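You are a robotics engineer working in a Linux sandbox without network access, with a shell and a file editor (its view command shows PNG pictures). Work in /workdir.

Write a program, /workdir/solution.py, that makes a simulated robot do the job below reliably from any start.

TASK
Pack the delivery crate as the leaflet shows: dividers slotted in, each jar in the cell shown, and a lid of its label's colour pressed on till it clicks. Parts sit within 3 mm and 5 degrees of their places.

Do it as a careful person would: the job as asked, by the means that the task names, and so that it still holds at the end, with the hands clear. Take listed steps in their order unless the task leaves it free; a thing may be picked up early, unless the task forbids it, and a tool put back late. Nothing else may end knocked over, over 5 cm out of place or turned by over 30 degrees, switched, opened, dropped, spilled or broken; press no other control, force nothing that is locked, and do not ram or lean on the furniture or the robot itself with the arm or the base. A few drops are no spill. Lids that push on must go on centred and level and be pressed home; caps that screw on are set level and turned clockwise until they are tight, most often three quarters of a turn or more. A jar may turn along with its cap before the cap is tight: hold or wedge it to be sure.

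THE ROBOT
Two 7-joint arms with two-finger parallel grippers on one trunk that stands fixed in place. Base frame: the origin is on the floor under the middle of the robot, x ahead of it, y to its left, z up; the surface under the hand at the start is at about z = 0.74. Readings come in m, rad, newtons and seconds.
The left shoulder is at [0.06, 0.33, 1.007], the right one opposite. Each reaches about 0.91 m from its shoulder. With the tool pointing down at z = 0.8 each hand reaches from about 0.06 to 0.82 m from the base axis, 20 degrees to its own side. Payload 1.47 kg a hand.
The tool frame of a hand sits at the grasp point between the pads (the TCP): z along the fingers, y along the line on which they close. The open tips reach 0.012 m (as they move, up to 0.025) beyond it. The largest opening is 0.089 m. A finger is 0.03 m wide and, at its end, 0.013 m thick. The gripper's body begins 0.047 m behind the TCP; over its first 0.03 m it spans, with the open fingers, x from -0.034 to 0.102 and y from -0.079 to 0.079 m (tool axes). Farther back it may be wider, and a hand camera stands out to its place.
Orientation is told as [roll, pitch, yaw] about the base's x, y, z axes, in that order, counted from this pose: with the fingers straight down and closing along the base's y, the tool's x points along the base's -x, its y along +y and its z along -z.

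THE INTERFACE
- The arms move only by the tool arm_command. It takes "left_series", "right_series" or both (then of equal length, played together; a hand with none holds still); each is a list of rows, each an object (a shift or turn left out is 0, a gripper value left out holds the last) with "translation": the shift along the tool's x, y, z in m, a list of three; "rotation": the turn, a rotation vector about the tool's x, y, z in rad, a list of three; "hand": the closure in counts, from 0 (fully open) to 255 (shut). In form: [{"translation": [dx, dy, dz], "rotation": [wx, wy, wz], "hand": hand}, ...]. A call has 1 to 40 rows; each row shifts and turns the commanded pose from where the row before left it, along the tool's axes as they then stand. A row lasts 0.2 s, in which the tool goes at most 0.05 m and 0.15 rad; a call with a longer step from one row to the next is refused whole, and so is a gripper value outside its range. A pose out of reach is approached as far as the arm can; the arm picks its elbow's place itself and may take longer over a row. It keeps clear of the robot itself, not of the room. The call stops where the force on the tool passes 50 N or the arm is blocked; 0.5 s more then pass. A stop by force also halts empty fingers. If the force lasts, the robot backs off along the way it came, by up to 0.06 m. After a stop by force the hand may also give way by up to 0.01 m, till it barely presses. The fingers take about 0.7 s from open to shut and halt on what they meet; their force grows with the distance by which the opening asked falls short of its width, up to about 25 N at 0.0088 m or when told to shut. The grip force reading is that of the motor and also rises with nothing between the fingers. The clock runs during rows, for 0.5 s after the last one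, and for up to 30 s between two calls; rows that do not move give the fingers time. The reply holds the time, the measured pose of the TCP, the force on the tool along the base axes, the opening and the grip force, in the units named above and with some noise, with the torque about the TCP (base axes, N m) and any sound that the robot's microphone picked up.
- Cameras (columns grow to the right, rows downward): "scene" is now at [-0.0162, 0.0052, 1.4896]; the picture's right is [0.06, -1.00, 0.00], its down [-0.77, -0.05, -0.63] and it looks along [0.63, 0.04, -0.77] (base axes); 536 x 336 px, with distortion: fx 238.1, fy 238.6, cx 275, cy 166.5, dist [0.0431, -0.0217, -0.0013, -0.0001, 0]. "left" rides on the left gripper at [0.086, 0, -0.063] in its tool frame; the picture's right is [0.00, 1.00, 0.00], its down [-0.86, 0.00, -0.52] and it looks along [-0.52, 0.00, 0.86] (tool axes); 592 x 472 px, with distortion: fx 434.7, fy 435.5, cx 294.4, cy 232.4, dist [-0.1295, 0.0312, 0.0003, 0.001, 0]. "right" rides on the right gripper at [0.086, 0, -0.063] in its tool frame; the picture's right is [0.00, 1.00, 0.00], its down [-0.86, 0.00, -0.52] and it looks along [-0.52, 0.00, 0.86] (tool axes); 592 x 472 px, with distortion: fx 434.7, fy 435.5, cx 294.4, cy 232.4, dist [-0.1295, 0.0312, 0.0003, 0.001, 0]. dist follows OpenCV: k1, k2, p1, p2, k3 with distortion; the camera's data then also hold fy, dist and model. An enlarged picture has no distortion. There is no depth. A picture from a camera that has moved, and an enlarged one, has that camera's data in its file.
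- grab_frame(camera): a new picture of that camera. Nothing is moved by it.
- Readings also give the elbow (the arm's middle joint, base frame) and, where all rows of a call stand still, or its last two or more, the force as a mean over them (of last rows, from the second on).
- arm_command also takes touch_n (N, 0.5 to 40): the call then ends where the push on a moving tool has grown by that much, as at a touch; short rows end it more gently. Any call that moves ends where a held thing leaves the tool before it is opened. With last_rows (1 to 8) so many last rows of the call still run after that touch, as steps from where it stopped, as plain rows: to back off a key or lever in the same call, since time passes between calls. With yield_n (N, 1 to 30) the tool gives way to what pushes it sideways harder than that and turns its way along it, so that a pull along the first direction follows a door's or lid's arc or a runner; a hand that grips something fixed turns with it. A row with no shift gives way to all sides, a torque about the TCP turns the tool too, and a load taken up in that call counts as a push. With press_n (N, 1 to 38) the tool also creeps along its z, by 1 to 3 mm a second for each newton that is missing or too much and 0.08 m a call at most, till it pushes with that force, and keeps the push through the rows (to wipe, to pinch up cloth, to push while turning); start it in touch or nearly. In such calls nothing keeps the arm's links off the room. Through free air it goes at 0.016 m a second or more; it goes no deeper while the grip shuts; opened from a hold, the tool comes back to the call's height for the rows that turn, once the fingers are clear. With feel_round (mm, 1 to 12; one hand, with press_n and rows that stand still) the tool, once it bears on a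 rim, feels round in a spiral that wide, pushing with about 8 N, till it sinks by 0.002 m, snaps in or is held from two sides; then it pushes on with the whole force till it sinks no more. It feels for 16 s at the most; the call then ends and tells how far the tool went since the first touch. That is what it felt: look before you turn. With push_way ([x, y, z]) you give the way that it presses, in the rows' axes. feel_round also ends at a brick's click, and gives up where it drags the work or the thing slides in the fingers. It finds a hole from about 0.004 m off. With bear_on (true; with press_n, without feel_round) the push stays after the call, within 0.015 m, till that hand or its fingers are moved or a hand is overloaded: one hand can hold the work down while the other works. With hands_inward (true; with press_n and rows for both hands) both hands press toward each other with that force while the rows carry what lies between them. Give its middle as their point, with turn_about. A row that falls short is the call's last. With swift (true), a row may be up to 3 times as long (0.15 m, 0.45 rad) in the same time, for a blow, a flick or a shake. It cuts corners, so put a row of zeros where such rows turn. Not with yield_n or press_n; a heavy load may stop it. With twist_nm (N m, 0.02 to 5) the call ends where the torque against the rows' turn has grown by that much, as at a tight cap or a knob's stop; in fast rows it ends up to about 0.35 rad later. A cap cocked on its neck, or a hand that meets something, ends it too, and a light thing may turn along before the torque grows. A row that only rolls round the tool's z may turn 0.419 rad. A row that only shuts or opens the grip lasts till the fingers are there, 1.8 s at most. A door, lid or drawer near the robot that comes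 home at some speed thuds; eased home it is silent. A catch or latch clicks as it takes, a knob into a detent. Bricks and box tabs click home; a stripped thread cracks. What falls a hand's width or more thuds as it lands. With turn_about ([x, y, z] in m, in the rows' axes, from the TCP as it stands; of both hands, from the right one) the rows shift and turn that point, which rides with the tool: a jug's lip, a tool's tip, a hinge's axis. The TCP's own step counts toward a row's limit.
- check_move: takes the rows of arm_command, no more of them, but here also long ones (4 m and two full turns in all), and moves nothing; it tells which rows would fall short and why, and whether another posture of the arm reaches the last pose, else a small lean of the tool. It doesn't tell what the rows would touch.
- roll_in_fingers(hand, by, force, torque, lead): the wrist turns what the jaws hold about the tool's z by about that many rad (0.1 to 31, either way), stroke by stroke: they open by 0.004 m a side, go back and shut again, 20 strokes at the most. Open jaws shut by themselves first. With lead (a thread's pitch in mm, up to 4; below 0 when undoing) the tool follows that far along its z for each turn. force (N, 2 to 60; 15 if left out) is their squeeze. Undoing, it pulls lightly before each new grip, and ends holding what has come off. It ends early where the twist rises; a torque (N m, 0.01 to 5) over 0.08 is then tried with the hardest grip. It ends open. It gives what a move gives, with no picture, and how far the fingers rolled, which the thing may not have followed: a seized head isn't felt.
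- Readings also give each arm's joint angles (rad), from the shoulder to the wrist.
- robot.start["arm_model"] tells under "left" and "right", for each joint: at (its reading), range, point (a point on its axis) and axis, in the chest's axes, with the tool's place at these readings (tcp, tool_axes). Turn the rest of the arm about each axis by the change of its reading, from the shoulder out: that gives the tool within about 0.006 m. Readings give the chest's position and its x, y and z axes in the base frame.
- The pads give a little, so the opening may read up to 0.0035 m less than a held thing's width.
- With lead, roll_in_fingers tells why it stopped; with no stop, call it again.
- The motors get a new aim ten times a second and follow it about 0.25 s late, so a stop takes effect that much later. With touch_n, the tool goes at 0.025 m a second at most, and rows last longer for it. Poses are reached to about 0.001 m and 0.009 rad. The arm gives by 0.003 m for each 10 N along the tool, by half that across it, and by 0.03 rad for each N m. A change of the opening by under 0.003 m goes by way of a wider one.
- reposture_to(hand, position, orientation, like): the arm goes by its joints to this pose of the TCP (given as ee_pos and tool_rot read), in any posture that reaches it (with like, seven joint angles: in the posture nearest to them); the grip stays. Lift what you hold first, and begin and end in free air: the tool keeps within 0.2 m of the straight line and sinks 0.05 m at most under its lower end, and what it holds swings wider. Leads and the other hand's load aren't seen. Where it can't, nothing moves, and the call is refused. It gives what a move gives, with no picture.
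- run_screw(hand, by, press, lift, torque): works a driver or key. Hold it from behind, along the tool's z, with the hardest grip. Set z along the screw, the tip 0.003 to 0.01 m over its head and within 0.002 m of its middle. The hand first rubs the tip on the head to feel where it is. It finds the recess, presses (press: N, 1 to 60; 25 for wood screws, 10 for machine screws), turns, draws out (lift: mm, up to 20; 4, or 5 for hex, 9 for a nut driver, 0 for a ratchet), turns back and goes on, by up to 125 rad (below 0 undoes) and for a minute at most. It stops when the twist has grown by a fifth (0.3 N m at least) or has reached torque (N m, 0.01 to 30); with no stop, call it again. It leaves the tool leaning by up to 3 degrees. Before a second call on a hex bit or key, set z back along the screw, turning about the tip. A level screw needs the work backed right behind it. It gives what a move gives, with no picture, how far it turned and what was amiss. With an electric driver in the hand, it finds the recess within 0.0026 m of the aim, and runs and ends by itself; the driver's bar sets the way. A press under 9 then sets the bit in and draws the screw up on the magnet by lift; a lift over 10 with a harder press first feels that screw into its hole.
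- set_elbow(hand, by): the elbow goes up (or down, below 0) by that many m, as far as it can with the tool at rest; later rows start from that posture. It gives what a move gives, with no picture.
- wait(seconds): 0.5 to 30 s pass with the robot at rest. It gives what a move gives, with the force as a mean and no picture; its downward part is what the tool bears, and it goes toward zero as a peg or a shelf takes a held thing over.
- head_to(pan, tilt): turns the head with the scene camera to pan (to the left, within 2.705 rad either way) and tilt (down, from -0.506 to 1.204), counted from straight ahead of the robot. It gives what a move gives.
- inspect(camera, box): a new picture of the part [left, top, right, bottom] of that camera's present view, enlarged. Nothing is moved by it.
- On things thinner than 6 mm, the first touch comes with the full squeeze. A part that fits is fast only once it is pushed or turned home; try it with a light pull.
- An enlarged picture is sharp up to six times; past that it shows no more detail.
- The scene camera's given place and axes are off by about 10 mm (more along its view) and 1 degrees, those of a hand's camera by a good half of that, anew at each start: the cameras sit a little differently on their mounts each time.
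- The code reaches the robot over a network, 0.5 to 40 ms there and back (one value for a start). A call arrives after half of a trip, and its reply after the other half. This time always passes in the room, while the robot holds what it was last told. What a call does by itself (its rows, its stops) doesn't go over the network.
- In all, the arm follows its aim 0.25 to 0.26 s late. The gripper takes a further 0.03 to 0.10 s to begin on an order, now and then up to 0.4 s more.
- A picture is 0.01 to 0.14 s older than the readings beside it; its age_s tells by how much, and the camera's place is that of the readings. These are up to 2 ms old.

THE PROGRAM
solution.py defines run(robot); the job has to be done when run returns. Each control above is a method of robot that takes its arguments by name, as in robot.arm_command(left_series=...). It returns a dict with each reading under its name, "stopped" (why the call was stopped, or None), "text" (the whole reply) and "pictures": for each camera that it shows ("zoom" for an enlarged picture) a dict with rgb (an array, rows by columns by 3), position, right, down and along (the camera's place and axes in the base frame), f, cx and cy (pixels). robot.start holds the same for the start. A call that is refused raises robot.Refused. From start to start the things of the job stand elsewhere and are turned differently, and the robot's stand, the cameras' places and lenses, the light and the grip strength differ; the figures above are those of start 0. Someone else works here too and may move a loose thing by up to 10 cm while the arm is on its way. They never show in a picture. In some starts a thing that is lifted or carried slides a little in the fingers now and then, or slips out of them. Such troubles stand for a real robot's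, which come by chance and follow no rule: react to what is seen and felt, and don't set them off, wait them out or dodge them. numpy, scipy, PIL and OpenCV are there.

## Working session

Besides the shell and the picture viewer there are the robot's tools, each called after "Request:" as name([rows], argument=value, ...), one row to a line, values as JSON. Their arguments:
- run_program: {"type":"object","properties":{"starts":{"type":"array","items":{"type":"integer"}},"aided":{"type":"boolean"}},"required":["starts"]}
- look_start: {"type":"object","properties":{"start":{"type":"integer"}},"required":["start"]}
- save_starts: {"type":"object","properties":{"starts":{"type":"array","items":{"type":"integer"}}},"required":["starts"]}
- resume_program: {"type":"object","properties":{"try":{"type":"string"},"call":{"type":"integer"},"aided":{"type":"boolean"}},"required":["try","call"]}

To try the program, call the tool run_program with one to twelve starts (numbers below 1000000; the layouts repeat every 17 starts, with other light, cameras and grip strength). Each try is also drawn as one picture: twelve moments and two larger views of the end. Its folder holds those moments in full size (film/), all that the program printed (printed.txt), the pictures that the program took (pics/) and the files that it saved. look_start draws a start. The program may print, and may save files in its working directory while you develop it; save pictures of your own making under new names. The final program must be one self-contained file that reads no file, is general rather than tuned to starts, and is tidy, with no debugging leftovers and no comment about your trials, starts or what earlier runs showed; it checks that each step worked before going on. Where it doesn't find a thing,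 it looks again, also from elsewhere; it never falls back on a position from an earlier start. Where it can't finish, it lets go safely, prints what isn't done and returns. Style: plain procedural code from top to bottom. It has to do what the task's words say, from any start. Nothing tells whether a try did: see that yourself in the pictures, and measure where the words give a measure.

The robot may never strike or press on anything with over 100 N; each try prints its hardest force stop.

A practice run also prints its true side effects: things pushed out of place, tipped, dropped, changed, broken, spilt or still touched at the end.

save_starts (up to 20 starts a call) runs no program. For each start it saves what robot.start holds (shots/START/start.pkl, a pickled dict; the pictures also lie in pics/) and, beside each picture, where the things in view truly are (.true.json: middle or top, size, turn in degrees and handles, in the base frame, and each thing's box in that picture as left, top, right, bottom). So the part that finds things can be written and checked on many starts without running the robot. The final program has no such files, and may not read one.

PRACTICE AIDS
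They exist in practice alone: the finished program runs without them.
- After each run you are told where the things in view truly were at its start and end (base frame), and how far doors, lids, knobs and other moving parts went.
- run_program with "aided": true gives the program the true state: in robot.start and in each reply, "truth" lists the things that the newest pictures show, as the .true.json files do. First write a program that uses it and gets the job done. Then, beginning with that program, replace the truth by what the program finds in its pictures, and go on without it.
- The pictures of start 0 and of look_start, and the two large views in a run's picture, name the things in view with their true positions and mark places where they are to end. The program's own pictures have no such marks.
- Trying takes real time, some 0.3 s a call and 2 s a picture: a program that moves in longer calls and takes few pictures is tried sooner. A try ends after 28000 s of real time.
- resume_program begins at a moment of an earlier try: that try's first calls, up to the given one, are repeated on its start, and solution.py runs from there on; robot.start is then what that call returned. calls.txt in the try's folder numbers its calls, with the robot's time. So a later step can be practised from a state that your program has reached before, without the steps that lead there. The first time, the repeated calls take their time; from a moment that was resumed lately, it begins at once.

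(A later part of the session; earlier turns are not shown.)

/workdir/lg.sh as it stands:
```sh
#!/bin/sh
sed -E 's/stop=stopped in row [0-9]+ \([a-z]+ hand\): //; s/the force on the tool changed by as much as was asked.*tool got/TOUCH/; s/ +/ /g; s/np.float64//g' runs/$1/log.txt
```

Request:
run_program(starts=[510,511,512,513,514,516,518,520,522,524,525,526])

```text
start 510: the program ran to its end; ended at 1302 s after 652 calls; force stops 0; side effects: none; picture: runs/023_start510/film.png
truly, at the start (base frame, m): delivery crate middle [0.499, -0.06, 0.759], turned -90.0 degrees; long divider middle [0.646, -0.05, 0.767], turned -90.0 degrees; short divider middle [0.682, -0.05, 0.767], turned -90.0 degrees; short divider middle [0.718, -0.05, 0.767], turned -90.0 degrees; short divider middle [0.754, -0.05, 0.767], turned -90.0 degrees; yellow label jar middle [0.735, 0.366, 0.783], turned 79.0 degrees; red label jar middle [0.486, 0.28, 0.783], turned 96.0 degrees; green label jar middle [0.714, 0.077, 0.779], turned -83.0 degrees; blue label jar middle [0.674, 0.47, 0.779], turned -47.0 degrees; green label jar middle [0.61, 0.278, 0.783], turned 160.0 degrees; yellow label jar middle [0.7, 0.265, 0.783], turned -65.0 degrees; blue label jar middle [0.71, 0.186, 0.783], turned -95.0 degrees; red label jar middle [0.455, 0.449, 0.779], turned 95.0 degrees; yellow jar lid middle [0.471, -0.337, 0.751], turned -179.0 degrees; red jar lid middle [0.702, -0.188, 0.747], turned 75.0 degrees; green jar lid middle [0.626, -0.301, 0.751], turned -6.0 degrees
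truly, at the end (base frame, m): delivery crate middle [0.499, -0.06, 0.759], turned -90.0 degrees; long divider middle [0.499, -0.06, 0.769], turned -90.0 degrees; short divider middle [0.499, 0.011, 0.769], turned -180.0 degrees; short divider middle [0.499, -0.06, 0.769], turned -180.0 degrees; short divider middle [0.499, -0.13, 0.769], turned 180.0 degrees; yellow label jar middle [0.465, -0.025, 0.787], turned 79.0 degrees; red label jar middle [0.464, -0.164, 0.787], turned 99.0 degrees; green label jar middle [0.464, 0.046, 0.787], turned -172.0 degrees; blue label jar middle [0.534, -0.165, 0.787], turned -48.0 degrees; green label jar middle [0.534, -0.095, 0.787], turned 160.0 degrees; yellow label jar middle [0.533, 0.046, 0.787], turned -65.0 degrees; blue label jar middle [0.465, -0.095, 0.787], turned 174.0 degrees; red label jar middle [0.534, -0.024, 0.787], turned 96.0 degrees; yellow jar lid middle [0.465, -0.025, 0.822], turned -135.0 degrees; red jar lid middle [0.534, -0.024, 0.822], turned 67.0 degrees; green jar lid middle [0.534, -0.095, 0.822], turned -5.0 degrees
The crate is packed.

start 511: the program ran to its end; ended at 1715 s after 887 calls; force stops 0; side effects: none; picture: runs/023_start511/film.png
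truly, at the start (base frame, m): delivery crate middle [0.52, -0.05, 0.759], turned -90.0 degrees; long divider middle [0.638, -0.045, 0.767], turned -93.0 degrees; short divider middle [0.674, -0.047, 0.767], turned -93.0 degrees; short divider middle [0.71, -0.049, 0.767], turned -93.0 degrees; short divider middle [0.746, -0.051, 0.767], turned -93.0 degrees; yellow label jar middle [0.737, 0.171, 0.783], turned 13.0 degrees; red label jar middle [0.48, 0.343, 0.783], turned -117.0 degrees; green label jar middle [0.812, 0.011, 0.779], turned -168.0 degrees; blue label jar middle [0.469, 0.185, 0.783], turned 88.0 degrees; green label jar middle [0.684, 0.277, 0.783], turned -101.0 degrees; yellow label jar middle [0.7, 0.368, 0.783], turned 126.0 degrees; blue label jar middle [0.51, 0.48, 0.779], turned 140.0 degrees; red label jar middle [0.685, 0.473, 0.779], turned -23.0 degrees; yellow jar lid middle [0.494, -0.432, 0.751], turned -85.0 degrees; red jar lid middle [0.747, -0.186, 0.747], turned 57.0 degrees; green jar lid middle [0.726, -0.4, 0.751], turned 27.0 degrees
truly, at the end (base frame, m): delivery crate middle [0.52, -0.05, 0.759], turned -90.0 degrees; long divider middle [0.52, -0.05, 0.769], turned -90.0 degrees; short divider middle [0.521, 0.02, 0.769], turned -180.0 degrees; short divider middle [0.52, -0.05, 0.769], turned 180.0 degrees; short divider middle [0.52, -0.12, 0.769], turned -180.0 degrees; yellow label jar middle [0.485, -0.016, 0.787], turned 12.0 degrees; red label jar middle [0.555, -0.015, 0.787], turned -117.0 degrees; green label jar middle [0.486, 0.054, 0.787], turned 103.0 degrees; blue label jar middle [0.556, -0.155, 0.787], turned 88.0 degrees; green label jar middle [0.555, -0.085, 0.787], turned -101.0 degrees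; yellow label jar middle [0.555, 0.056, 0.787], turned 126.0 degrees; blue label jar middle [0.486, -0.086, 0.787], turned 141.0 degrees; red label jar middle [0.485, -0.155, 0.787], turned -23.0 degrees; yellow jar lid middle [0.555, 0.056, 0.822], turned -78.0 degrees; red jar lid middle [0.485, -0.155, 0.822], turned 50.0 degrees; green jar lid middle [0.555, -0.085, 0.822], turned 57.0 degrees
The crate is packed.

start 512: the program ran to its end; ended at 1599 s after 840 calls; force stops 0; side effects: none; picture: runs/023_start512/film.png
truly, at the start (base frame, m): delivery crate middle [0.509, -0.009, 0.759], turned -91.0 degrees; long divider middle [0.64, 0.012, 0.767], turned -83.0 degrees; short divider middle [0.676, 0.017, 0.767], turned -83.0 degrees; short divider middle [0.712, 0.021, 0.767], turned -83.0 degrees; short divider middle [0.747, 0.026, 0.767], turned -83.0 degrees; yellow label jar middle [0.597, 0.4, 0.783], turned 58.0 degrees; red label jar middle [0.69, 0.401, 0.783], turned 93.0 degrees; green label jar middle [0.916, 0.236, 0.779], turned 174.0 degrees; blue label jar middle [0.496, 0.219, 0.783], turned -4.0 degrees; green label jar middle [0.453, 0.478, 0.779], turned 57.0 degrees; yellow label jar middle [0.7, 0.315, 0.783], turned -65.0 degrees; blue label jar middle [0.6, 0.231, 0.783], turned -115.0 degrees; red label jar middle [0.522, 0.312, 0.783], turned 92.0 degrees; yellow jar lid middle [0.5, -0.315, 0.751], turned -90.0 degrees; red jar lid middle [0.603, -0.234, 0.751], turned -138.0 degrees; green jar lid middle [0.718, -0.512, 0.747], turned -25.0 degrees
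truly, at the end (base frame, m): delivery crate middle [0.508, -0.009, 0.759], turned -91.0 degrees; long divider middle [0.508, -0.01, 0.769], turned -91.0 degrees; short divider middle [0.508, 0.06, 0.769], turned 0.0 degrees; short divider middle [0.507, -0.009, 0.769], turned -1.0 degrees; short divider middle [0.507, -0.08, 0.769], turned -1.0 degrees; yellow label jar middle [0.544, 0.096, 0.787], turned 56.0 degrees; red label jar middle [0.472, -0.113, 0.787], turned 123.0 degrees; green label jar middle [0.475, 0.096, 0.787], turned 171.0 degrees; blue label jar middle [0.542, -0.114, 0.787], turned -9.0 degrees; green label jar middle [0.544, -0.044, 0.787], turned 56.0 degrees; yellow label jar middle [0.474, 0.027, 0.787], turned -66.0 degrees; blue label jar middle [0.473, -0.043, 0.787], turned -121.0 degrees; red label jar middle [0.544, 0.027, 0.787], turned 91.0 degrees; yellow jar lid middle [0.544, 0.096, 0.822], turned -76.0 degrees; red jar lid middle [0.544, 0.027, 0.822], turned -131.0 degrees; green jar lid middle [0.475, 0.096, 0.822], turned -26.0 degrees
The crate is packed.

start 513: the program ran to its end; ended at 1223 s after 640 calls; force stops 0; side effects: none; picture: runs/023_start513/film.png
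truly, at the start (base frame, m): delivery crate middle [0.505, 0.039, 0.759], turned -88.0 degrees; long divider middle [0.646, 0.05, 0.767], turned -90.0 degrees; short divider middle [0.682, 0.05, 0.767], turned -90.0 degrees; short divider middle [0.718, 0.05, 0.767], turned -90.0 degrees; short divider middle [0.754, 0.05, 0.767], turned -90.0 degrees; yellow label jar middle [0.6, 0.365, 0.783], turned -115.0 degrees; red label jar middle [0.46, 0.562, 0.779], turned 63.0 degrees; green label jar middle [0.759, 0.197, 0.779], turned 177.0 degrees; blue label jar middle [0.505, 0.269, 0.783], turned 125.0 degrees; green label jar middle [0.644, 0.453, 0.783], turned 8.0 degrees; yellow label jar middle [0.722, 0.281, 0.783], turned 21.0 degrees; blue label jar middle [0.6, 0.281, 0.783], turned -115.0 degrees; red label jar middle [0.569, 0.465, 0.783], turned -173.0 degrees; yellow jar lid middle [0.627, -0.493, 0.747], turned 52.0 degrees; red jar lid middle [0.76, -0.08, 0.747], turned -81.0 degrees; green jar lid middle [0.689, -0.366, 0.751], turned 18.0 degrees
truly, at the end (base frame, m): delivery crate middle [0.505, 0.039, 0.759], turned -88.0 degrees; long divider middle [0.505, 0.039, 0.769], turned -88.0 degrees; short divider middle [0.502, 0.109, 0.769], turned 2.0 degrees; short divider middle [0.505, 0.039, 0.769], turned 2.0 degrees; short divider middle [0.507, -0.031, 0.769], turned 2.0 degrees; yellow label jar middle [0.536, 0.146, 0.787], turned -113.0 degrees; red label jar middle [0.539, 0.077, 0.787], turned 65.0 degrees; green label jar middle [0.465, 0.143, 0.787], turned 179.0 degrees; blue label jar middle [0.545, -0.063, 0.787], turned 126.0 degrees; green label jar middle [0.541, 0.006, 0.787], turned 11.0 degrees; yellow label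 jar middle [0.469, 0.073, 0.787], turned 23.0 degrees; blue label jar middle [0.471, 0.004, 0.787], turned -113.0 degrees; red label jar middle [0.473, -0.067, 0.787], turned -162.0 degrees; yellow jar lid middle [0.536, 0.146, 0.822], turned 47.0 degrees; red jar lid middle [0.473, -0.067, 0.822], turned -79.0 degrees; green jar lid middle [0.465, 0.143, 0.822], turned -18.0 degrees
The crate is packed.

start 514: the program ran to its end; ended at 1755 s after 900 calls; force stops 0; side effects: none; picture: runs/023_start514/film.png
truly, at the start (base frame, m): delivery crate middle [0.52, -0.05, 0.759], turned -90.0 degrees; long divider middle [0.637, -0.04, 0.767], turned -89.0 degrees; short divider middle [0.673, -0.039, 0.767], turned -89.0 degrees; short divider middle [0.709, -0.039, 0.767], turned -89.0 degrees; short divider middle [0.745, -0.038, 0.767], turned -89.0 degrees; yellow label jar middle [0.715, 0.476, 0.779], turned 48.0 degrees; red label jar middle [0.493, 0.366, 0.783], turned 89.0 degrees; green label jar middle [0.716, 0.261, 0.783], turned -93.0 degrees; blue label jar middle [0.526, 0.16, 0.783], turned 148.0 degrees; green label jar middle [0.587, 0.31, 0.783], turned -162.0 degrees; yellow label jar middle [0.814, 0.094, 0.779], turned 74.0 degrees; blue label jar middle [0.611, 0.159, 0.783], turned -56.0 degrees; red label jar middle [0.5, 0.265, 0.783], turned -90.0 degrees; yellow jar lid middle [0.503, -0.352, 0.751], turned 143.0 degrees; red jar lid middle [0.761, -0.183, 0.747], turned 109.0 degrees; green jar lid middle [0.665, -0.275, 0.751], turned 40.0 degrees
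truly, at the end (base frame, m): delivery crate middle [0.52, -0.05, 0.759], turned -90.0 degrees; long divider middle [0.52, -0.05, 0.769], turned -90.0 degrees; short divider middle [0.519, 0.02, 0.769], turned 0.0 degrees; short divider middle [0.521, -0.05, 0.769], turned 180.0 degrees; short divider middle [0.52, -0.119, 0.769], turned -180.0 degrees; yellow label jar middle [0.555, 0.057, 0.787], turned 49.0 degrees; red label jar middle [0.555, -0.014, 0.787], turned 90.0 degrees; green label jar middle [0.484, 0.056, 0.787], turned -3.0 degrees; blue label jar middle [0.554, -0.154, 0.787], turned 149.0 degrees; green label jar middle [0.556, -0.085, 0.787], turned 169.0 degrees; yellow label jar middle [0.486, -0.014, 0.787], turned 75.0 degrees; blue label jar middle [0.485, -0.085, 0.787], turned -56.0 degrees; red label jar middle [0.485, -0.154, 0.787], turned -90.0 degrees; yellow jar lid middle [0.486, -0.014, 0.822], turned 166.0 degrees; red jar lid middle [0.485, -0.154, 0.822], turned 94.0 degrees; green jar lid middle [0.484, 0.056, 0.822], turned 40.0 degrees
The crate is packed.

start 516: the program ran to its end; ended at 1473 s after 750 calls; force stops 0; side effects: none; picture: runs/023_start516/film.png
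truly, at the start (base frame, m): delivery crate middle [0.52, 0.05, 0.759], turned -90.0 degrees; long divider middle [0.643, 0.057, 0.767], turned -84.0 degrees; short divider middle [0.678, 0.061, 0.767], turned -84.0 degrees; short divider middle [0.714, 0.065, 0.767], turned -84.0 degrees; short divider middle [0.75, 0.07, 0.767], turned -84.0 degrees; yellow label jar middle [0.619, 0.61, 0.779], turned 1.0 degrees; red label jar middle [0.645, 0.285, 0.783], turned 178.0 degrees; green label jar middle [0.738, 0.318, 0.783], turned -34.0 degrees; blue label jar middle [0.738, 0.45, 0.783], turned 122.0 degrees; green label jar middle [0.61, 0.541, 0.779], turned -90.0 degrees; yellow label jar middle [0.505, 0.343, 0.783], turned -151.0 degrees; blue label jar middle [0.587, 0.442, 0.783], turned 92.0 degrees; red label jar middle [0.789, 0.191, 0.779], turned -87.0 degrees; yellow jar lid middle [0.62, -0.263, 0.751], turned 160.0 degrees; red jar lid middle [0.633, -0.157, 0.751], turned 111.0 degrees; green jar lid middle [0.5, -0.239, 0.751], turned 50.0 degrees
truly, at the end (base frame, m): delivery crate middle [0.52, 0.05, 0.759], turned -90.0 degrees; long divider middle [0.52, 0.05, 0.769], turned -90.0 degrees; short divider middle [0.52, 0.119, 0.769], turned 0.0 degrees; short divider middle [0.52, 0.049, 0.769], turned 0.0 degrees; short divider middle [0.52, -0.021, 0.769], turned 0.0 degrees; yellow label jar middle [0.484, 0.085, 0.787], turned -89.0 degrees; red label jar middle [0.556, 0.086, 0.787], turned 178.0 degrees; green label jar middle [0.486, 0.156, 0.787], turned -34.0 degrees; blue label jar middle [0.486, 0.015, 0.787], turned 122.0 degrees; green label jar middle [0.555, 0.015, 0.787], turned -89.0 degrees; yellow label jar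 middle [0.555, 0.156, 0.787], turned -151.0 degrees; blue label jar middle [0.555, -0.055, 0.787], turned 122.0 degrees; red label jar middle [0.486, -0.055, 0.787], turned -79.0 degrees; yellow jar lid middle [0.555, 0.156, 0.822], turned 160.0 degrees; red jar lid middle [0.556, 0.086, 0.822], turned 111.0 degrees; green jar lid middle [0.555, 0.015, 0.822], turned 50.0 degrees
The crate is packed.

start 518: the program ran to its end; ended at 1296 s after 666 calls; force stops 0; side effects: none; picture: runs/023_start518/film.png
truly, at the start (base frame, m): delivery crate middle [0.47, 0.0, 0.759], turned -90.0 degrees; long divider middle [0.593, 0.008, 0.767], turned -87.0 degrees; short divider middle [0.629, 0.01, 0.767], turned -87.0 degrees; short divider middle [0.665, 0.012, 0.767], turned -87.0 degrees; short divider middle [0.701, 0.014, 0.767], turned -87.0 degrees; yellow label jar middle [0.756, 0.161, 0.779], turned 174.0 degrees; red label jar middle [0.598, 0.541, 0.779], turned 146.0 degrees; green label jar middle [0.528, 0.31, 0.783], turned -77.0 degrees; blue label jar middle [0.66, 0.147, 0.779], turned -84.0 degrees; green label jar middle [0.452, 0.227, 0.783], turned -24.0 degrees; yellow label jar middle [0.682, 0.309, 0.783], turned 39.0 degrees; blue label jar middle [0.55, 0.231, 0.783], turned -115.0 degrees; red label jar middle [0.423, 0.343, 0.783], turned 72.0 degrees; yellow jar lid middle [0.606, -0.512, 0.747], turned -161.0 degrees; red jar lid middle [0.626, -0.222, 0.751], turned -10.0 degrees; green jar lid middle [0.555, -0.222, 0.751], turned -93.0 degrees
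truly, at the end (base frame, m): delivery crate middle [0.47, 0.0, 0.759], turned -90.0 degrees; long divider middle [0.471, -0.001, 0.769], turned -90.0 degrees; short divider middle [0.471, 0.069, 0.769], turned 0.0 degrees; short divider middle [0.471, -0.001, 0.769], turned 0.0 degrees; short divider middle [0.471, -0.07, 0.769], turned 0.0 degrees; yellow label jar middle [0.436, 0.035, 0.787], turned -126.0 degrees; red label jar middle [0.436, -0.105, 0.787], turned 146.0 degrees; green label jar middle [0.436, 0.106, 0.787], turned -78.0 degrees; blue label jar middle [0.436, -0.035, 0.787], turned -83.0 degrees; green label jar middle [0.506, -0.034, 0.787], turned -25.0 degrees; yellow label jar middle [0.507, 0.105, 0.787], turned 39.0 degrees; blue label jar middle [0.506, -0.105, 0.787], turned -120.0 degrees; red label jar middle [0.506, 0.035, 0.787], turned 76.0 degrees; yellow jar lid middle [0.507, 0.105, 0.822], turned -161.0 degrees; red jar lid middle [0.436, -0.105, 0.822], turned -33.0 degrees; green jar lid middle [0.436, 0.106, 0.822], turned -93.0 degrees
The crate is packed.

start 520: the program ran to its end; ended at 1301 s after 692 calls; force stops 0; side effects: none; picture: runs/023_start520/film.png
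truly, at the start (base frame, m): delivery crate middle [0.457, -0.103, 0.759], turned -97.0 degrees; long divider middle [0.596, -0.1, 0.767], turned -90.0 degrees; short divider middle [0.632, -0.1, 0.767], turned -90.0 degrees; short divider middle [0.668, -0.1, 0.767], turned -90.0 degrees; short divider middle [0.704, -0.1, 0.767], turned -90.0 degrees; yellow label jar middle [0.441, 0.217, 0.783], turned 111.0 degrees; red label jar middle [0.473, 0.296, 0.783], turned 170.0 degrees; green label jar middle [0.527, 0.211, 0.783], turned -78.0 degrees; blue label jar middle [0.626, 0.157, 0.783], turned 140.0 degrees; green label jar middle [0.556, 0.432, 0.779], turned -99.0 degrees; yellow label jar middle [0.668, 0.281, 0.783], turned -133.0 degrees; blue label jar middle [0.541, 0.11, 0.783], turned -60.0 degrees; red label jar middle [0.422, 0.409, 0.779], turned 28.0 degrees; yellow jar lid middle [0.485, -0.47, 0.751], turned 71.0 degrees; red jar lid middle [0.666, -0.342, 0.751], turned -90.0 degrees; green jar lid middle [0.568, -0.321, 0.751], turned 50.0 degrees
truly, at the end (base frame, m): delivery crate middle [0.457, -0.103, 0.759], turned -97.0 degrees; long divider middle [0.457, -0.103, 0.769], turned -97.0 degrees; short divider middle [0.466, -0.033, 0.769], turned 173.0 degrees; short divider middle [0.457, -0.103, 0.769], turned 173.0 degrees; short divider middle [0.448, -0.172, 0.769], turned 173.0 degrees; yellow label jar middle [0.506, -0.003, 0.787], turned 81.0 degrees; red label jar middle [0.409, -0.202, 0.787], turned 169.0 degrees; green label jar middle [0.488, -0.142, 0.787], turned -86.0 degrees; blue label jar middle [0.418, -0.133, 0.787], turned 132.0 degrees; green label jar middle [0.435, 0.006, 0.787], turned -107.0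 degrees; yellow label jar middle [0.426, -0.063, 0.787], turned 130.0 degrees; blue label jar middle [0.479, -0.211, 0.787], turned -59.0 degrees; red label jar middle [0.496, -0.072, 0.787], turned 21.0 degrees; yellow jar lid middle [0.506, -0.003, 0.822], turned 71.0 degrees; red jar lid middle [0.409, -0.202, 0.822], turned -114.0 degrees; green jar lid middle [0.488, -0.142, 0.822], turned 50.0 degrees
The crate is packed.

start 522: the program ran to its end; ended at 1501 s after 764 calls; force stops 0; side effects: none; picture: runs/023_start522/film.png
truly, at the start (base frame, m): delivery crate middle [0.513, -0.054, 0.759], turned -91.0 degrees; long divider middle [0.644, -0.045, 0.767], turned -88.0 degrees; short divider middle [0.68, -0.044, 0.767], turned -88.0 degrees; short divider middle [0.716, -0.042, 0.767], turned -88.0 degrees; short divider middle [0.752, -0.041, 0.767], turned -88.0 degrees; yellow label jar middle [0.73, 0.453, 0.779], turned -1.0 degrees; red label jar middle [0.5, 0.327, 0.783], turned 32.0 degrees; green label jar middle [0.66, 0.175, 0.783], turned -166.0 degrees; blue label jar middle [0.488, 0.466, 0.779], turned -143.0 degrees; green label jar middle [0.741, 0.349, 0.783], turned 104.0 degrees; yellow label jar middle [0.477, 0.176, 0.783], turned 140.0 degrees; blue label jar middle [0.824, 0.14, 0.779], turned -9.0 degrees; red label jar middle [0.602, 0.272, 0.783], turned 178.0 degrees; yellow jar lid middle [0.571, -0.369, 0.751], turned 8.0 degrees; red jar lid middle [0.799, -0.192, 0.747], turned 51.0 degrees; green jar lid middle [0.472, -0.456, 0.751], turned 5.0 degrees
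truly, at the end (base frame, m): delivery crate middle [0.513, -0.054, 0.759], turned -91.0 degrees; long divider middle [0.513, -0.054, 0.769], turned -91.0 degrees; short divider middle [0.514, 0.016, 0.769], turned 179.0 degrees; short divider middle [0.513, -0.054, 0.769], turned 179.0 degrees; short divider middle [0.513, -0.124, 0.769], turned 179.0 degrees; yellow label jar middle [0.48, -0.018, 0.787], turned -2.0 degrees; red label jar middle [0.549, -0.019, 0.787], turned 31.0 degrees; green label jar middle [0.548, -0.089, 0.787], turned -167.0 degrees; blue label jar middle [0.545, -0.16, 0.787], turned -145.0 degrees; green label jar middle [0.479, 0.052, 0.787], turned 102.0 degrees; yellow label jar middle [0.55, 0.051, 0.787], turned 139.0 degrees; blue label jar middle [0.478, -0.088, 0.787], turned -10.0 degrees; red label jar middle [0.476, -0.158, 0.787], turned 178.0 degrees; yellow jar lid middle [0.48, -0.018, 0.822], turned 7.0 degrees; red jar lid middle [0.476, -0.158, 0.822], turned -33.0 degrees; green jar lid middle [0.479, 0.052, 0.822], turned 2.0 degrees
The crate is packed.

start 524: the program ran to its end; ended at 1852 s after 852 calls; force stops 0; side effects: none; picture: runs/023_start524/film.png
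truly, at the start (base frame, m): delivery crate middle [0.499, 0.017, 0.759], turned 89.0 degrees; long divider middle [0.638, 0.007, 0.767], turned -85.0 degrees; short divider middle [0.673, 0.01, 0.767], turned -85.0 degrees; short divider middle [0.709, 0.013, 0.767], turned -85.0 degrees; short divider middle [0.745, 0.016, 0.767], turned -85.0 degrees; yellow label jar middle [0.593, 0.347, 0.783], turned -163.0 degrees; red label jar middle [0.5, 0.399, 0.783], turned -90.0 degrees; green label jar middle [0.681, 0.209, 0.783], turned 163.0 degrees; blue label jar middle [0.737, 0.327, 0.783], turned 128.0 degrees; green label jar middle [0.596, 0.482, 0.779], turned 152.0 degrees; yellow label jar middle [0.76, 0.138, 0.779], turned -78.0 degrees; blue label jar middle [0.591, 0.218, 0.783], turned -64.0 degrees; red label jar middle [0.479, 0.28, 0.783], turned 66.0 degrees; yellow jar lid middle [0.5, -0.315, 0.751], turned -90.0 degrees; red jar lid middle [0.7, -0.231, 0.751], turned -90.0 degrees; green jar lid middle [0.646, -0.449, 0.752], turned 0.0 degrees
truly, at the end (base frame, m): delivery crate middle [0.499, 0.017, 0.759], turned 89.0 degrees; long divider middle [0.499, 0.017, 0.769], turned -91.0 degrees; short divider middle [0.499, -0.054, 0.769], turned -1.0 degrees; short divider middle [0.499, 0.017, 0.769], turned -1.0 degrees; short divider middle [0.501, 0.087, 0.769], turned -1.0 degrees; yellow label jar middle [0.534, -0.017, 0.787], turned -175.0 degrees; red label jar middle [0.536, 0.122, 0.787], turned -91.0 degrees; green label jar middle [0.534, -0.087, 0.787], turned 170.0 degrees; blue label jar middle [0.534, 0.054, 0.787], turned 127.0 degrees; green label jar middle [0.465, 0.052, 0.787], turned 152.0 degrees; yellow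 label jar middle [0.464, -0.087, 0.787], turned -71.0 degrees; blue label jar middle [0.465, 0.124, 0.787], turned -64.0 degrees; red label jar middle [0.464, -0.017, 0.787], turned 64.0 degrees; yellow jar lid middle [0.464, -0.087, 0.822], turned -92.0 degrees; red jar lid middle [0.464, -0.017, 0.822], turned -92.0 degrees; green jar lid middle [0.465, 0.052, 0.822], turned 15.0 degrees
The crate is packed.

start 525: the program ran to its end; ended at 1614 s after 738 calls; force stops 0; side effects: none; picture: runs/023_start525/film.png
truly, at the start (base frame, m): delivery crate middle [0.494, -0.056, 0.759], turned -89.0 degrees; long divider middle [0.646, -0.05, 0.767], turned -90.0 degrees; short divider middle [0.682, -0.05, 0.767], turned -90.0 degrees; short divider middle [0.718, -0.05, 0.767], turned -90.0 degrees; short divider middle [0.754, -0.05, 0.767], turned -90.0 degrees; yellow label jar middle [0.6, 0.265, 0.783], turned -115.0 degrees; red label jar middle [0.479, 0.346, 0.783], turned 26.0 degrees; green label jar middle [0.67, 0.347, 0.783], turned 76.0 degrees; blue label jar middle [0.714, 0.083, 0.779], turned 140.0 degrees; green label jar middle [0.571, 0.362, 0.783], turned -178.0 degrees; yellow label jar middle [0.583, 0.485, 0.779], turned -76.0 degrees; blue label jar middle [0.6, 0.181, 0.783], turned -115.0 degrees; red label jar middle [0.505, 0.237, 0.783], turned 41.0 degrees; yellow jar lid middle [0.473, -0.437, 0.751], turned 8.0 degrees; red jar lid middle [0.769, -0.19, 0.747], turned 128.0 degrees; green jar lid middle [0.588, -0.295, 0.751], turned 40.0 degrees
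truly, at the end (base frame, m): delivery crate middle [0.494, -0.056, 0.759], turned -89.0 degrees; long divider middle [0.494, -0.057, 0.769], turned -89.0 degrees; short divider middle [0.492, 0.013, 0.769], turned -179.0 degrees; short divider middle [0.494, -0.056, 0.769], turned -179.0 degrees; short divider middle [0.494, -0.127, 0.769], turned -179.0 degrees; yellow label jar middle [0.459, -0.022, 0.787], turned 155.0 degrees; red label jar middle [0.528, -0.021, 0.787], turned 27.0 degrees; green label jar middle [0.457, 0.05, 0.787], turned 77.0 degrees; blue label jar middle [0.46, -0.091, 0.787], turned 141.0 degrees; green label jar middle [0.53, -0.09, 0.787], turned -177.0 degrees; yellow label jar middle [0.528, 0.05, 0.787], turned -76.0 degrees; blue label jar middle [0.531, -0.16, 0.787], turned -114.0 degrees; red label jar middle [0.46, -0.162, 0.787], turned 49.0 degrees; yellow jar lid middle [0.459, -0.022, 0.822], turned 45.0 degrees; red jar lid middle [0.46, -0.162, 0.822], turned 128.0 degrees; green jar lid middle [0.53, -0.09, 0.822], turned 40.0 degrees
The crate is packed.

start 526: the program ran to its end; ended at 1368 s after 696 calls; force stops 0; side effects: none; picture: runs/023_start526/film.png
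truly, at the start (base frame, m): delivery crate middle [0.453, -0.001, 0.759], turned -87.0 degrees; long divider middle [0.596, 0.0, 0.767], turned -90.0 degrees; short divider middle [0.632, 0.0, 0.767], turned -90.0 degrees; short divider middle [0.668, 0.0, 0.767], turned -90.0 degrees; short divider middle [0.704, 0.0, 0.767], turned -90.0 degrees; yellow label jar middle [0.638, 0.349, 0.783], turned 73.0 degrees; red label jar middle [0.412, 0.334, 0.783], turned -83.0 degrees; green label jar middle [0.646, 0.265, 0.783], turned -62.0 degrees; blue label jar middle [0.446, 0.255, 0.783], turned -112.0 degrees; green label jar middle [0.493, 0.362, 0.783], turned 172.0 degrees; yellow label jar middle [0.673, 0.15, 0.779], turned 140.0 degrees; blue label jar middle [0.559, 0.276, 0.783], turned -15.0 degrees; red label jar middle [0.609, 0.425, 0.783], turned -84.0 degrees; yellow jar lid middle [0.545, -0.311, 0.751], turned -93.0 degrees; red jar lid middle [0.755, -0.221, 0.747], turned -96.0 degrees; green jar lid middle [0.55, -0.231, 0.751], turned -90.0 degrees
truly, at the end (base frame, m): delivery crate middle [0.453, -0.001, 0.759], turned -87.0 degrees; long divider middle [0.453, -0.001, 0.769], turned -88.0 degrees; short divider middle [0.451, 0.069, 0.769], turned 3.0 degrees; short divider middle [0.453, -0.001, 0.769], turned 3.0 degrees; short divider middle [0.456, -0.072, 0.769], turned 3.0 degrees; yellow label jar middle [0.483, 0.107, 0.787], turned 76.0 degrees; red label jar middle [0.487, 0.037, 0.787], turned -80.0 degrees; green label jar middle [0.413, 0.103, 0.787], turned -59.0 degrees; blue label jar middle [0.493, -0.104, 0.787], turned -80.0 degrees; green label jar middle [0.49, -0.033, 0.787], turned 175.0 degrees; yellow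 label jar middle [0.416, 0.032, 0.787], turned 145.0 degrees; blue label jar middle [0.42, -0.038, 0.787], turned -12.0 degrees; red label jar middle [0.423, -0.107, 0.787], turned -59.0 degrees; yellow jar lid middle [0.416, 0.032, 0.822], turned -91.0 degrees; red jar lid middle [0.423, -0.107, 0.822], turned -70.0 degrees; green jar lid middle [0.413, 0.103, 0.822], turned -102.0 degrees
The crate is packed.
```

```bash
cd /workdir; for r in runs/023_*; do echo == $r; ./lg.sh ${r#runs/} | grep -E "TROUBLE|SLIP|shove |aside|CRATE NOW|refused|pin |early|rack moved" | cut -c1-170; grep FINAL $r/log.txt | awk '{$1="";$2="";$3="";printf "%s;", $0}'; echo; done
```

```text
== runs/023_start510
 358.4 #179 TROUBLE the jar is not where it was None 
1174.4 #589 shove lid [ 475.74 -461.65 743.15 1.25 -0.36 0. ] [0.71 0.71 0. ] 0.023 right [ 441.72 -496.61 755.27] 1.4787793323740617e-06
   blue [0.78 1.51 0.12];   blue [0.71 2.06 0.14];   red [-0.36 1.3 0.12];   yellow [-0.06 1.7 0.15];   green [0.4 1.3 0.15];   yellow [-1.03 0.51 0.14];   green [-0.34 1.31 0.11];   red [-0.1 0.81 0.14];
== runs/023_start511
1011.3 #528 TROUBLE the jar is not where it was None snap
1222.1 #625 aside [630.23 260.21 744. 0. 0. 0. ]
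1350.2 #691 TROUBLE the lid catches on the jar's rim None 
   blue [0.25 1.8 0.15];   blue [0.81 2.3 0.14];   red [0.05 1.37 0.14];   red [0.06 1.33 0.14];   green [0.57 2.68 0.15];   yellow [-0.86 1.06 0.14];   yellow [0.6 1.02 0.15];   green [-0.19 1.09 0.15];
== runs/023_start512
1037.3 #542 aside [630.06 309.28 744. 0. 0. 0. ]
1246.3 #651 TROUBLE the lid catches on the jar's rim None 
1492.8 #784 TROUBLE the lid catches on the jar's rim None 
   green [-0.51 1.5 0.1 ];   blue [-0.48 1.35 0.08];   red [-1.58 1.4 0.12];   red [-0.63 1.35 0.13];   blue [-1.36 1.77 0.12];   yellow [-0.67 0.07 0.11];   yellow [-1.07 1.71 0.11];   green [-0.83 1.88 0.13];
== runs/023_start513
   blue [-0.61 0.77 0.12];   blue [-1.34 1.74 0.07];   red [-1. 1.98 0.1 ];   green [0.11 1.05 0.1 ];   yellow [-0.64 1.2 0.13];   red [-0.07 0.39 0.07];   green [-0.41 0.59 0.1 ];   yellow [-0.91 1.77 0.11];
== runs/023_start514
 706.3 #351 TROUBLE the lid is not where it was None snap
 917.3 #454 TROUBLE the lid catches on the jar's rim None 
1179.9 #598 aside [570.16 259.45 744. 0. 0. 0. ]
1552.6 #792 TROUBLE the lid catches on the jar's rim None 
   blue [1.57 1.97 0.13];   blue [-0.22 0.27 0.08];   red [-1.05 0.99 0.11];   yellow [-1.25 1.64 0.15];   red [-0.76 0.63 0.08];   yellow [-1.67 1.1 0.13];   green [-1.13 0.03 0.12];   green [0.21 2.19 0.14];
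== runs/023_start516
1219.5 #633 shove lid [ 724.04 -356.59 742.06 0.38 -0.79 -0. ] [-0.71 0.71 0. ] 0.023 right [ 758.68 -390.54 757.69] 14.32394487827058
1311.7 #672 shove lid [ 738.15 -161.25 742.03 0.88 -0.02 0. ] [-0.71 -0.71 0. ] 0.023 right [ 772.91 -127.43 757.66] 14.32394487827058
1383.0 #703 TROUBLE the lid catches on the jar's rim None 
   blue [0.1 1.49 0.14];   blue [-0.98 2.44 0.13];   red [-1.31 1.47 0.14];   red [-0.54 1.93 0.11];   yellow [-1.35 1.03 0.12];   yellow [-1.11 0.46 0.13];   green [-1.26 1.47 0.12];   green [-0.35 1.57 0.14];
== runs/023_start518
   blue [-0.09 1.62 0.04];   red [-0.32 2.29 0.06];   red [-0.47 1.63 0.1 ];   blue [0.02 1.46 0.09];   yellow [-0.09 1.37 0.1 ];   green [-0.73 1.35 0.09];   green [-0.93 1.31 0.09];   yellow [-0.63 1.88 0.09];
== runs/023_start520
1224.1 #647 TROUBLE the lid catches on the jar's rim None 
   blue [-0.31 1.08 0.12];   red [-0.28 1.42 0.11];   red [-0.5 0.67 0.13];   blue [-0.44 1.83 0.12];   yellow [-0.14 1.96 0.13];   yellow [-0.7 0.51 0.14];   green [-0.26 1.31 0.12];   green [-0.16 -0.18 0.14];
== runs/023_start522
 773.4 #400 TROUBLE the lid catches on the jar's rim None 
 929.9 #487 aside [615.35 259.38 744. 0. 0. 0. ]
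1117.8 #583 shove lid [ 471.84 -457.86 742.55 0.53 -0.07 -0. ] [0.87 0.5 0. ] 0.023 right [ 430.05 -482.53 754.31] 1.7075472925031877e-06
1301.8 #672 shove lid [ 478.72 -264.26 742.83 1.99 -0.25 -0. ] [ 0.71 -0.71 0. ] 0.023 right [ 444.72 -229.69 755.28] 0.0
   green [-0.01 1.17 0.11];   blue [0.51 1.49 0.13];   yellow [-0.63 1.47 0.12];   red [-0.31 1.67 0.09];   red [0.32 0.86 0.13];   yellow [0.18 2.41 0.11];   blue [0.9 0.24 0.08];   green [0.2 0.44 0.08];
== runs/023_start524
 387.6 #190 TROUBLE the jar is not where it was None 
 464.0 #221 TROUBLE the jar is not to be found None 
 808.9 #386 pin [ 564.01 -357.78 775.29] 51.566201561774086 18
 967.2 #420 SLIP lid [ 652.8 -453.97 800.07 -0.18 -1.07 -0.84] the held thing left the tool; the commanded pose is now the measured one F=[1.0, 0.44, -9.91] T=[0.03, -0.0
 977.2 #423 TROUBLE it slipped out of the fingers None snap
1344.1 #602 TROUBLE the jar is not to be found None snap
1753.6 #802 shove lid [ 472.33 -402.42 743.18 0.15 -0.26 -0. ] [0.97 0.26 0. ] 0.023 right [ 425.54 -415.2 754.82] 1.7075472925031877e-06
   blue [ 1.81 -0.6 0.08];   red [ 0.74 -0.96 0.1 ];   yellow [ 0.64 -2.68 0.09];   blue [ 2.33 -0.69 0.08];   red [ 0.66 -1.11 0.06];   yellow [ 0.89 -1.76 0.08];   green [ 1.1 -1.53 0.09];   green [-0.44 -1.56 0.07];
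== runs/023_start525
1087.1 #561 shove lid [ 487.57 -257.1 742.73 0.4 -0.33 -0. ] [-0.5 -0.87 0. ] 0.038 right [ 512.41 -215.51 761.67] 28.64788975654116
1117.7 #568 TROUBLE there is no way to grip the lid None snap
1199.5 #593 shove lid [ 487.72 -255.96 744.82 2.13 3.1 30.01] [ 0.71 -0.71 0. ] 0.023 right [ 454.16 -221.08 765.26] 28.64788975654116
1251.9 #611 TROUBLE there is no way to grip the lid None snap
1340.6 #634 TROUBLE there is no way to grip the lid None snap
1472.6 #666 aside [ 569.99 -363.73 744. 0. 0. 0. ]
   blue [-0.56 1.75 0.14];   red [0.21 1.24 0.13];   blue [0.07 1.58 0.12];   red [0.01 0.7 0.13];   yellow [-0.19 1.42 0.13];   green [0.23 1.57 0.13];   yellow [-0.93 1.5 0.13];   green [-1.21 0.53 0.14];
== runs/023_start526
 436.9 #219 TROUBLE it did not come to stand where it should stopped in row 21 (left hand): TOUCH 
 965.2 #500 TROUBLE the jar is not where it was None snap
   green [-0.77 1.73 0.13];   blue [0.07 1.08 0.12];   blue [0.04 1.14 0.12];   red [-0.56 1.19 0.08];   yellow [-0.23 0.09 0.13];   yellow [-1.2 0.28 0.11];   red [-1.46 1.35 0.12];   green [-1.08 0.14 0.09];
```

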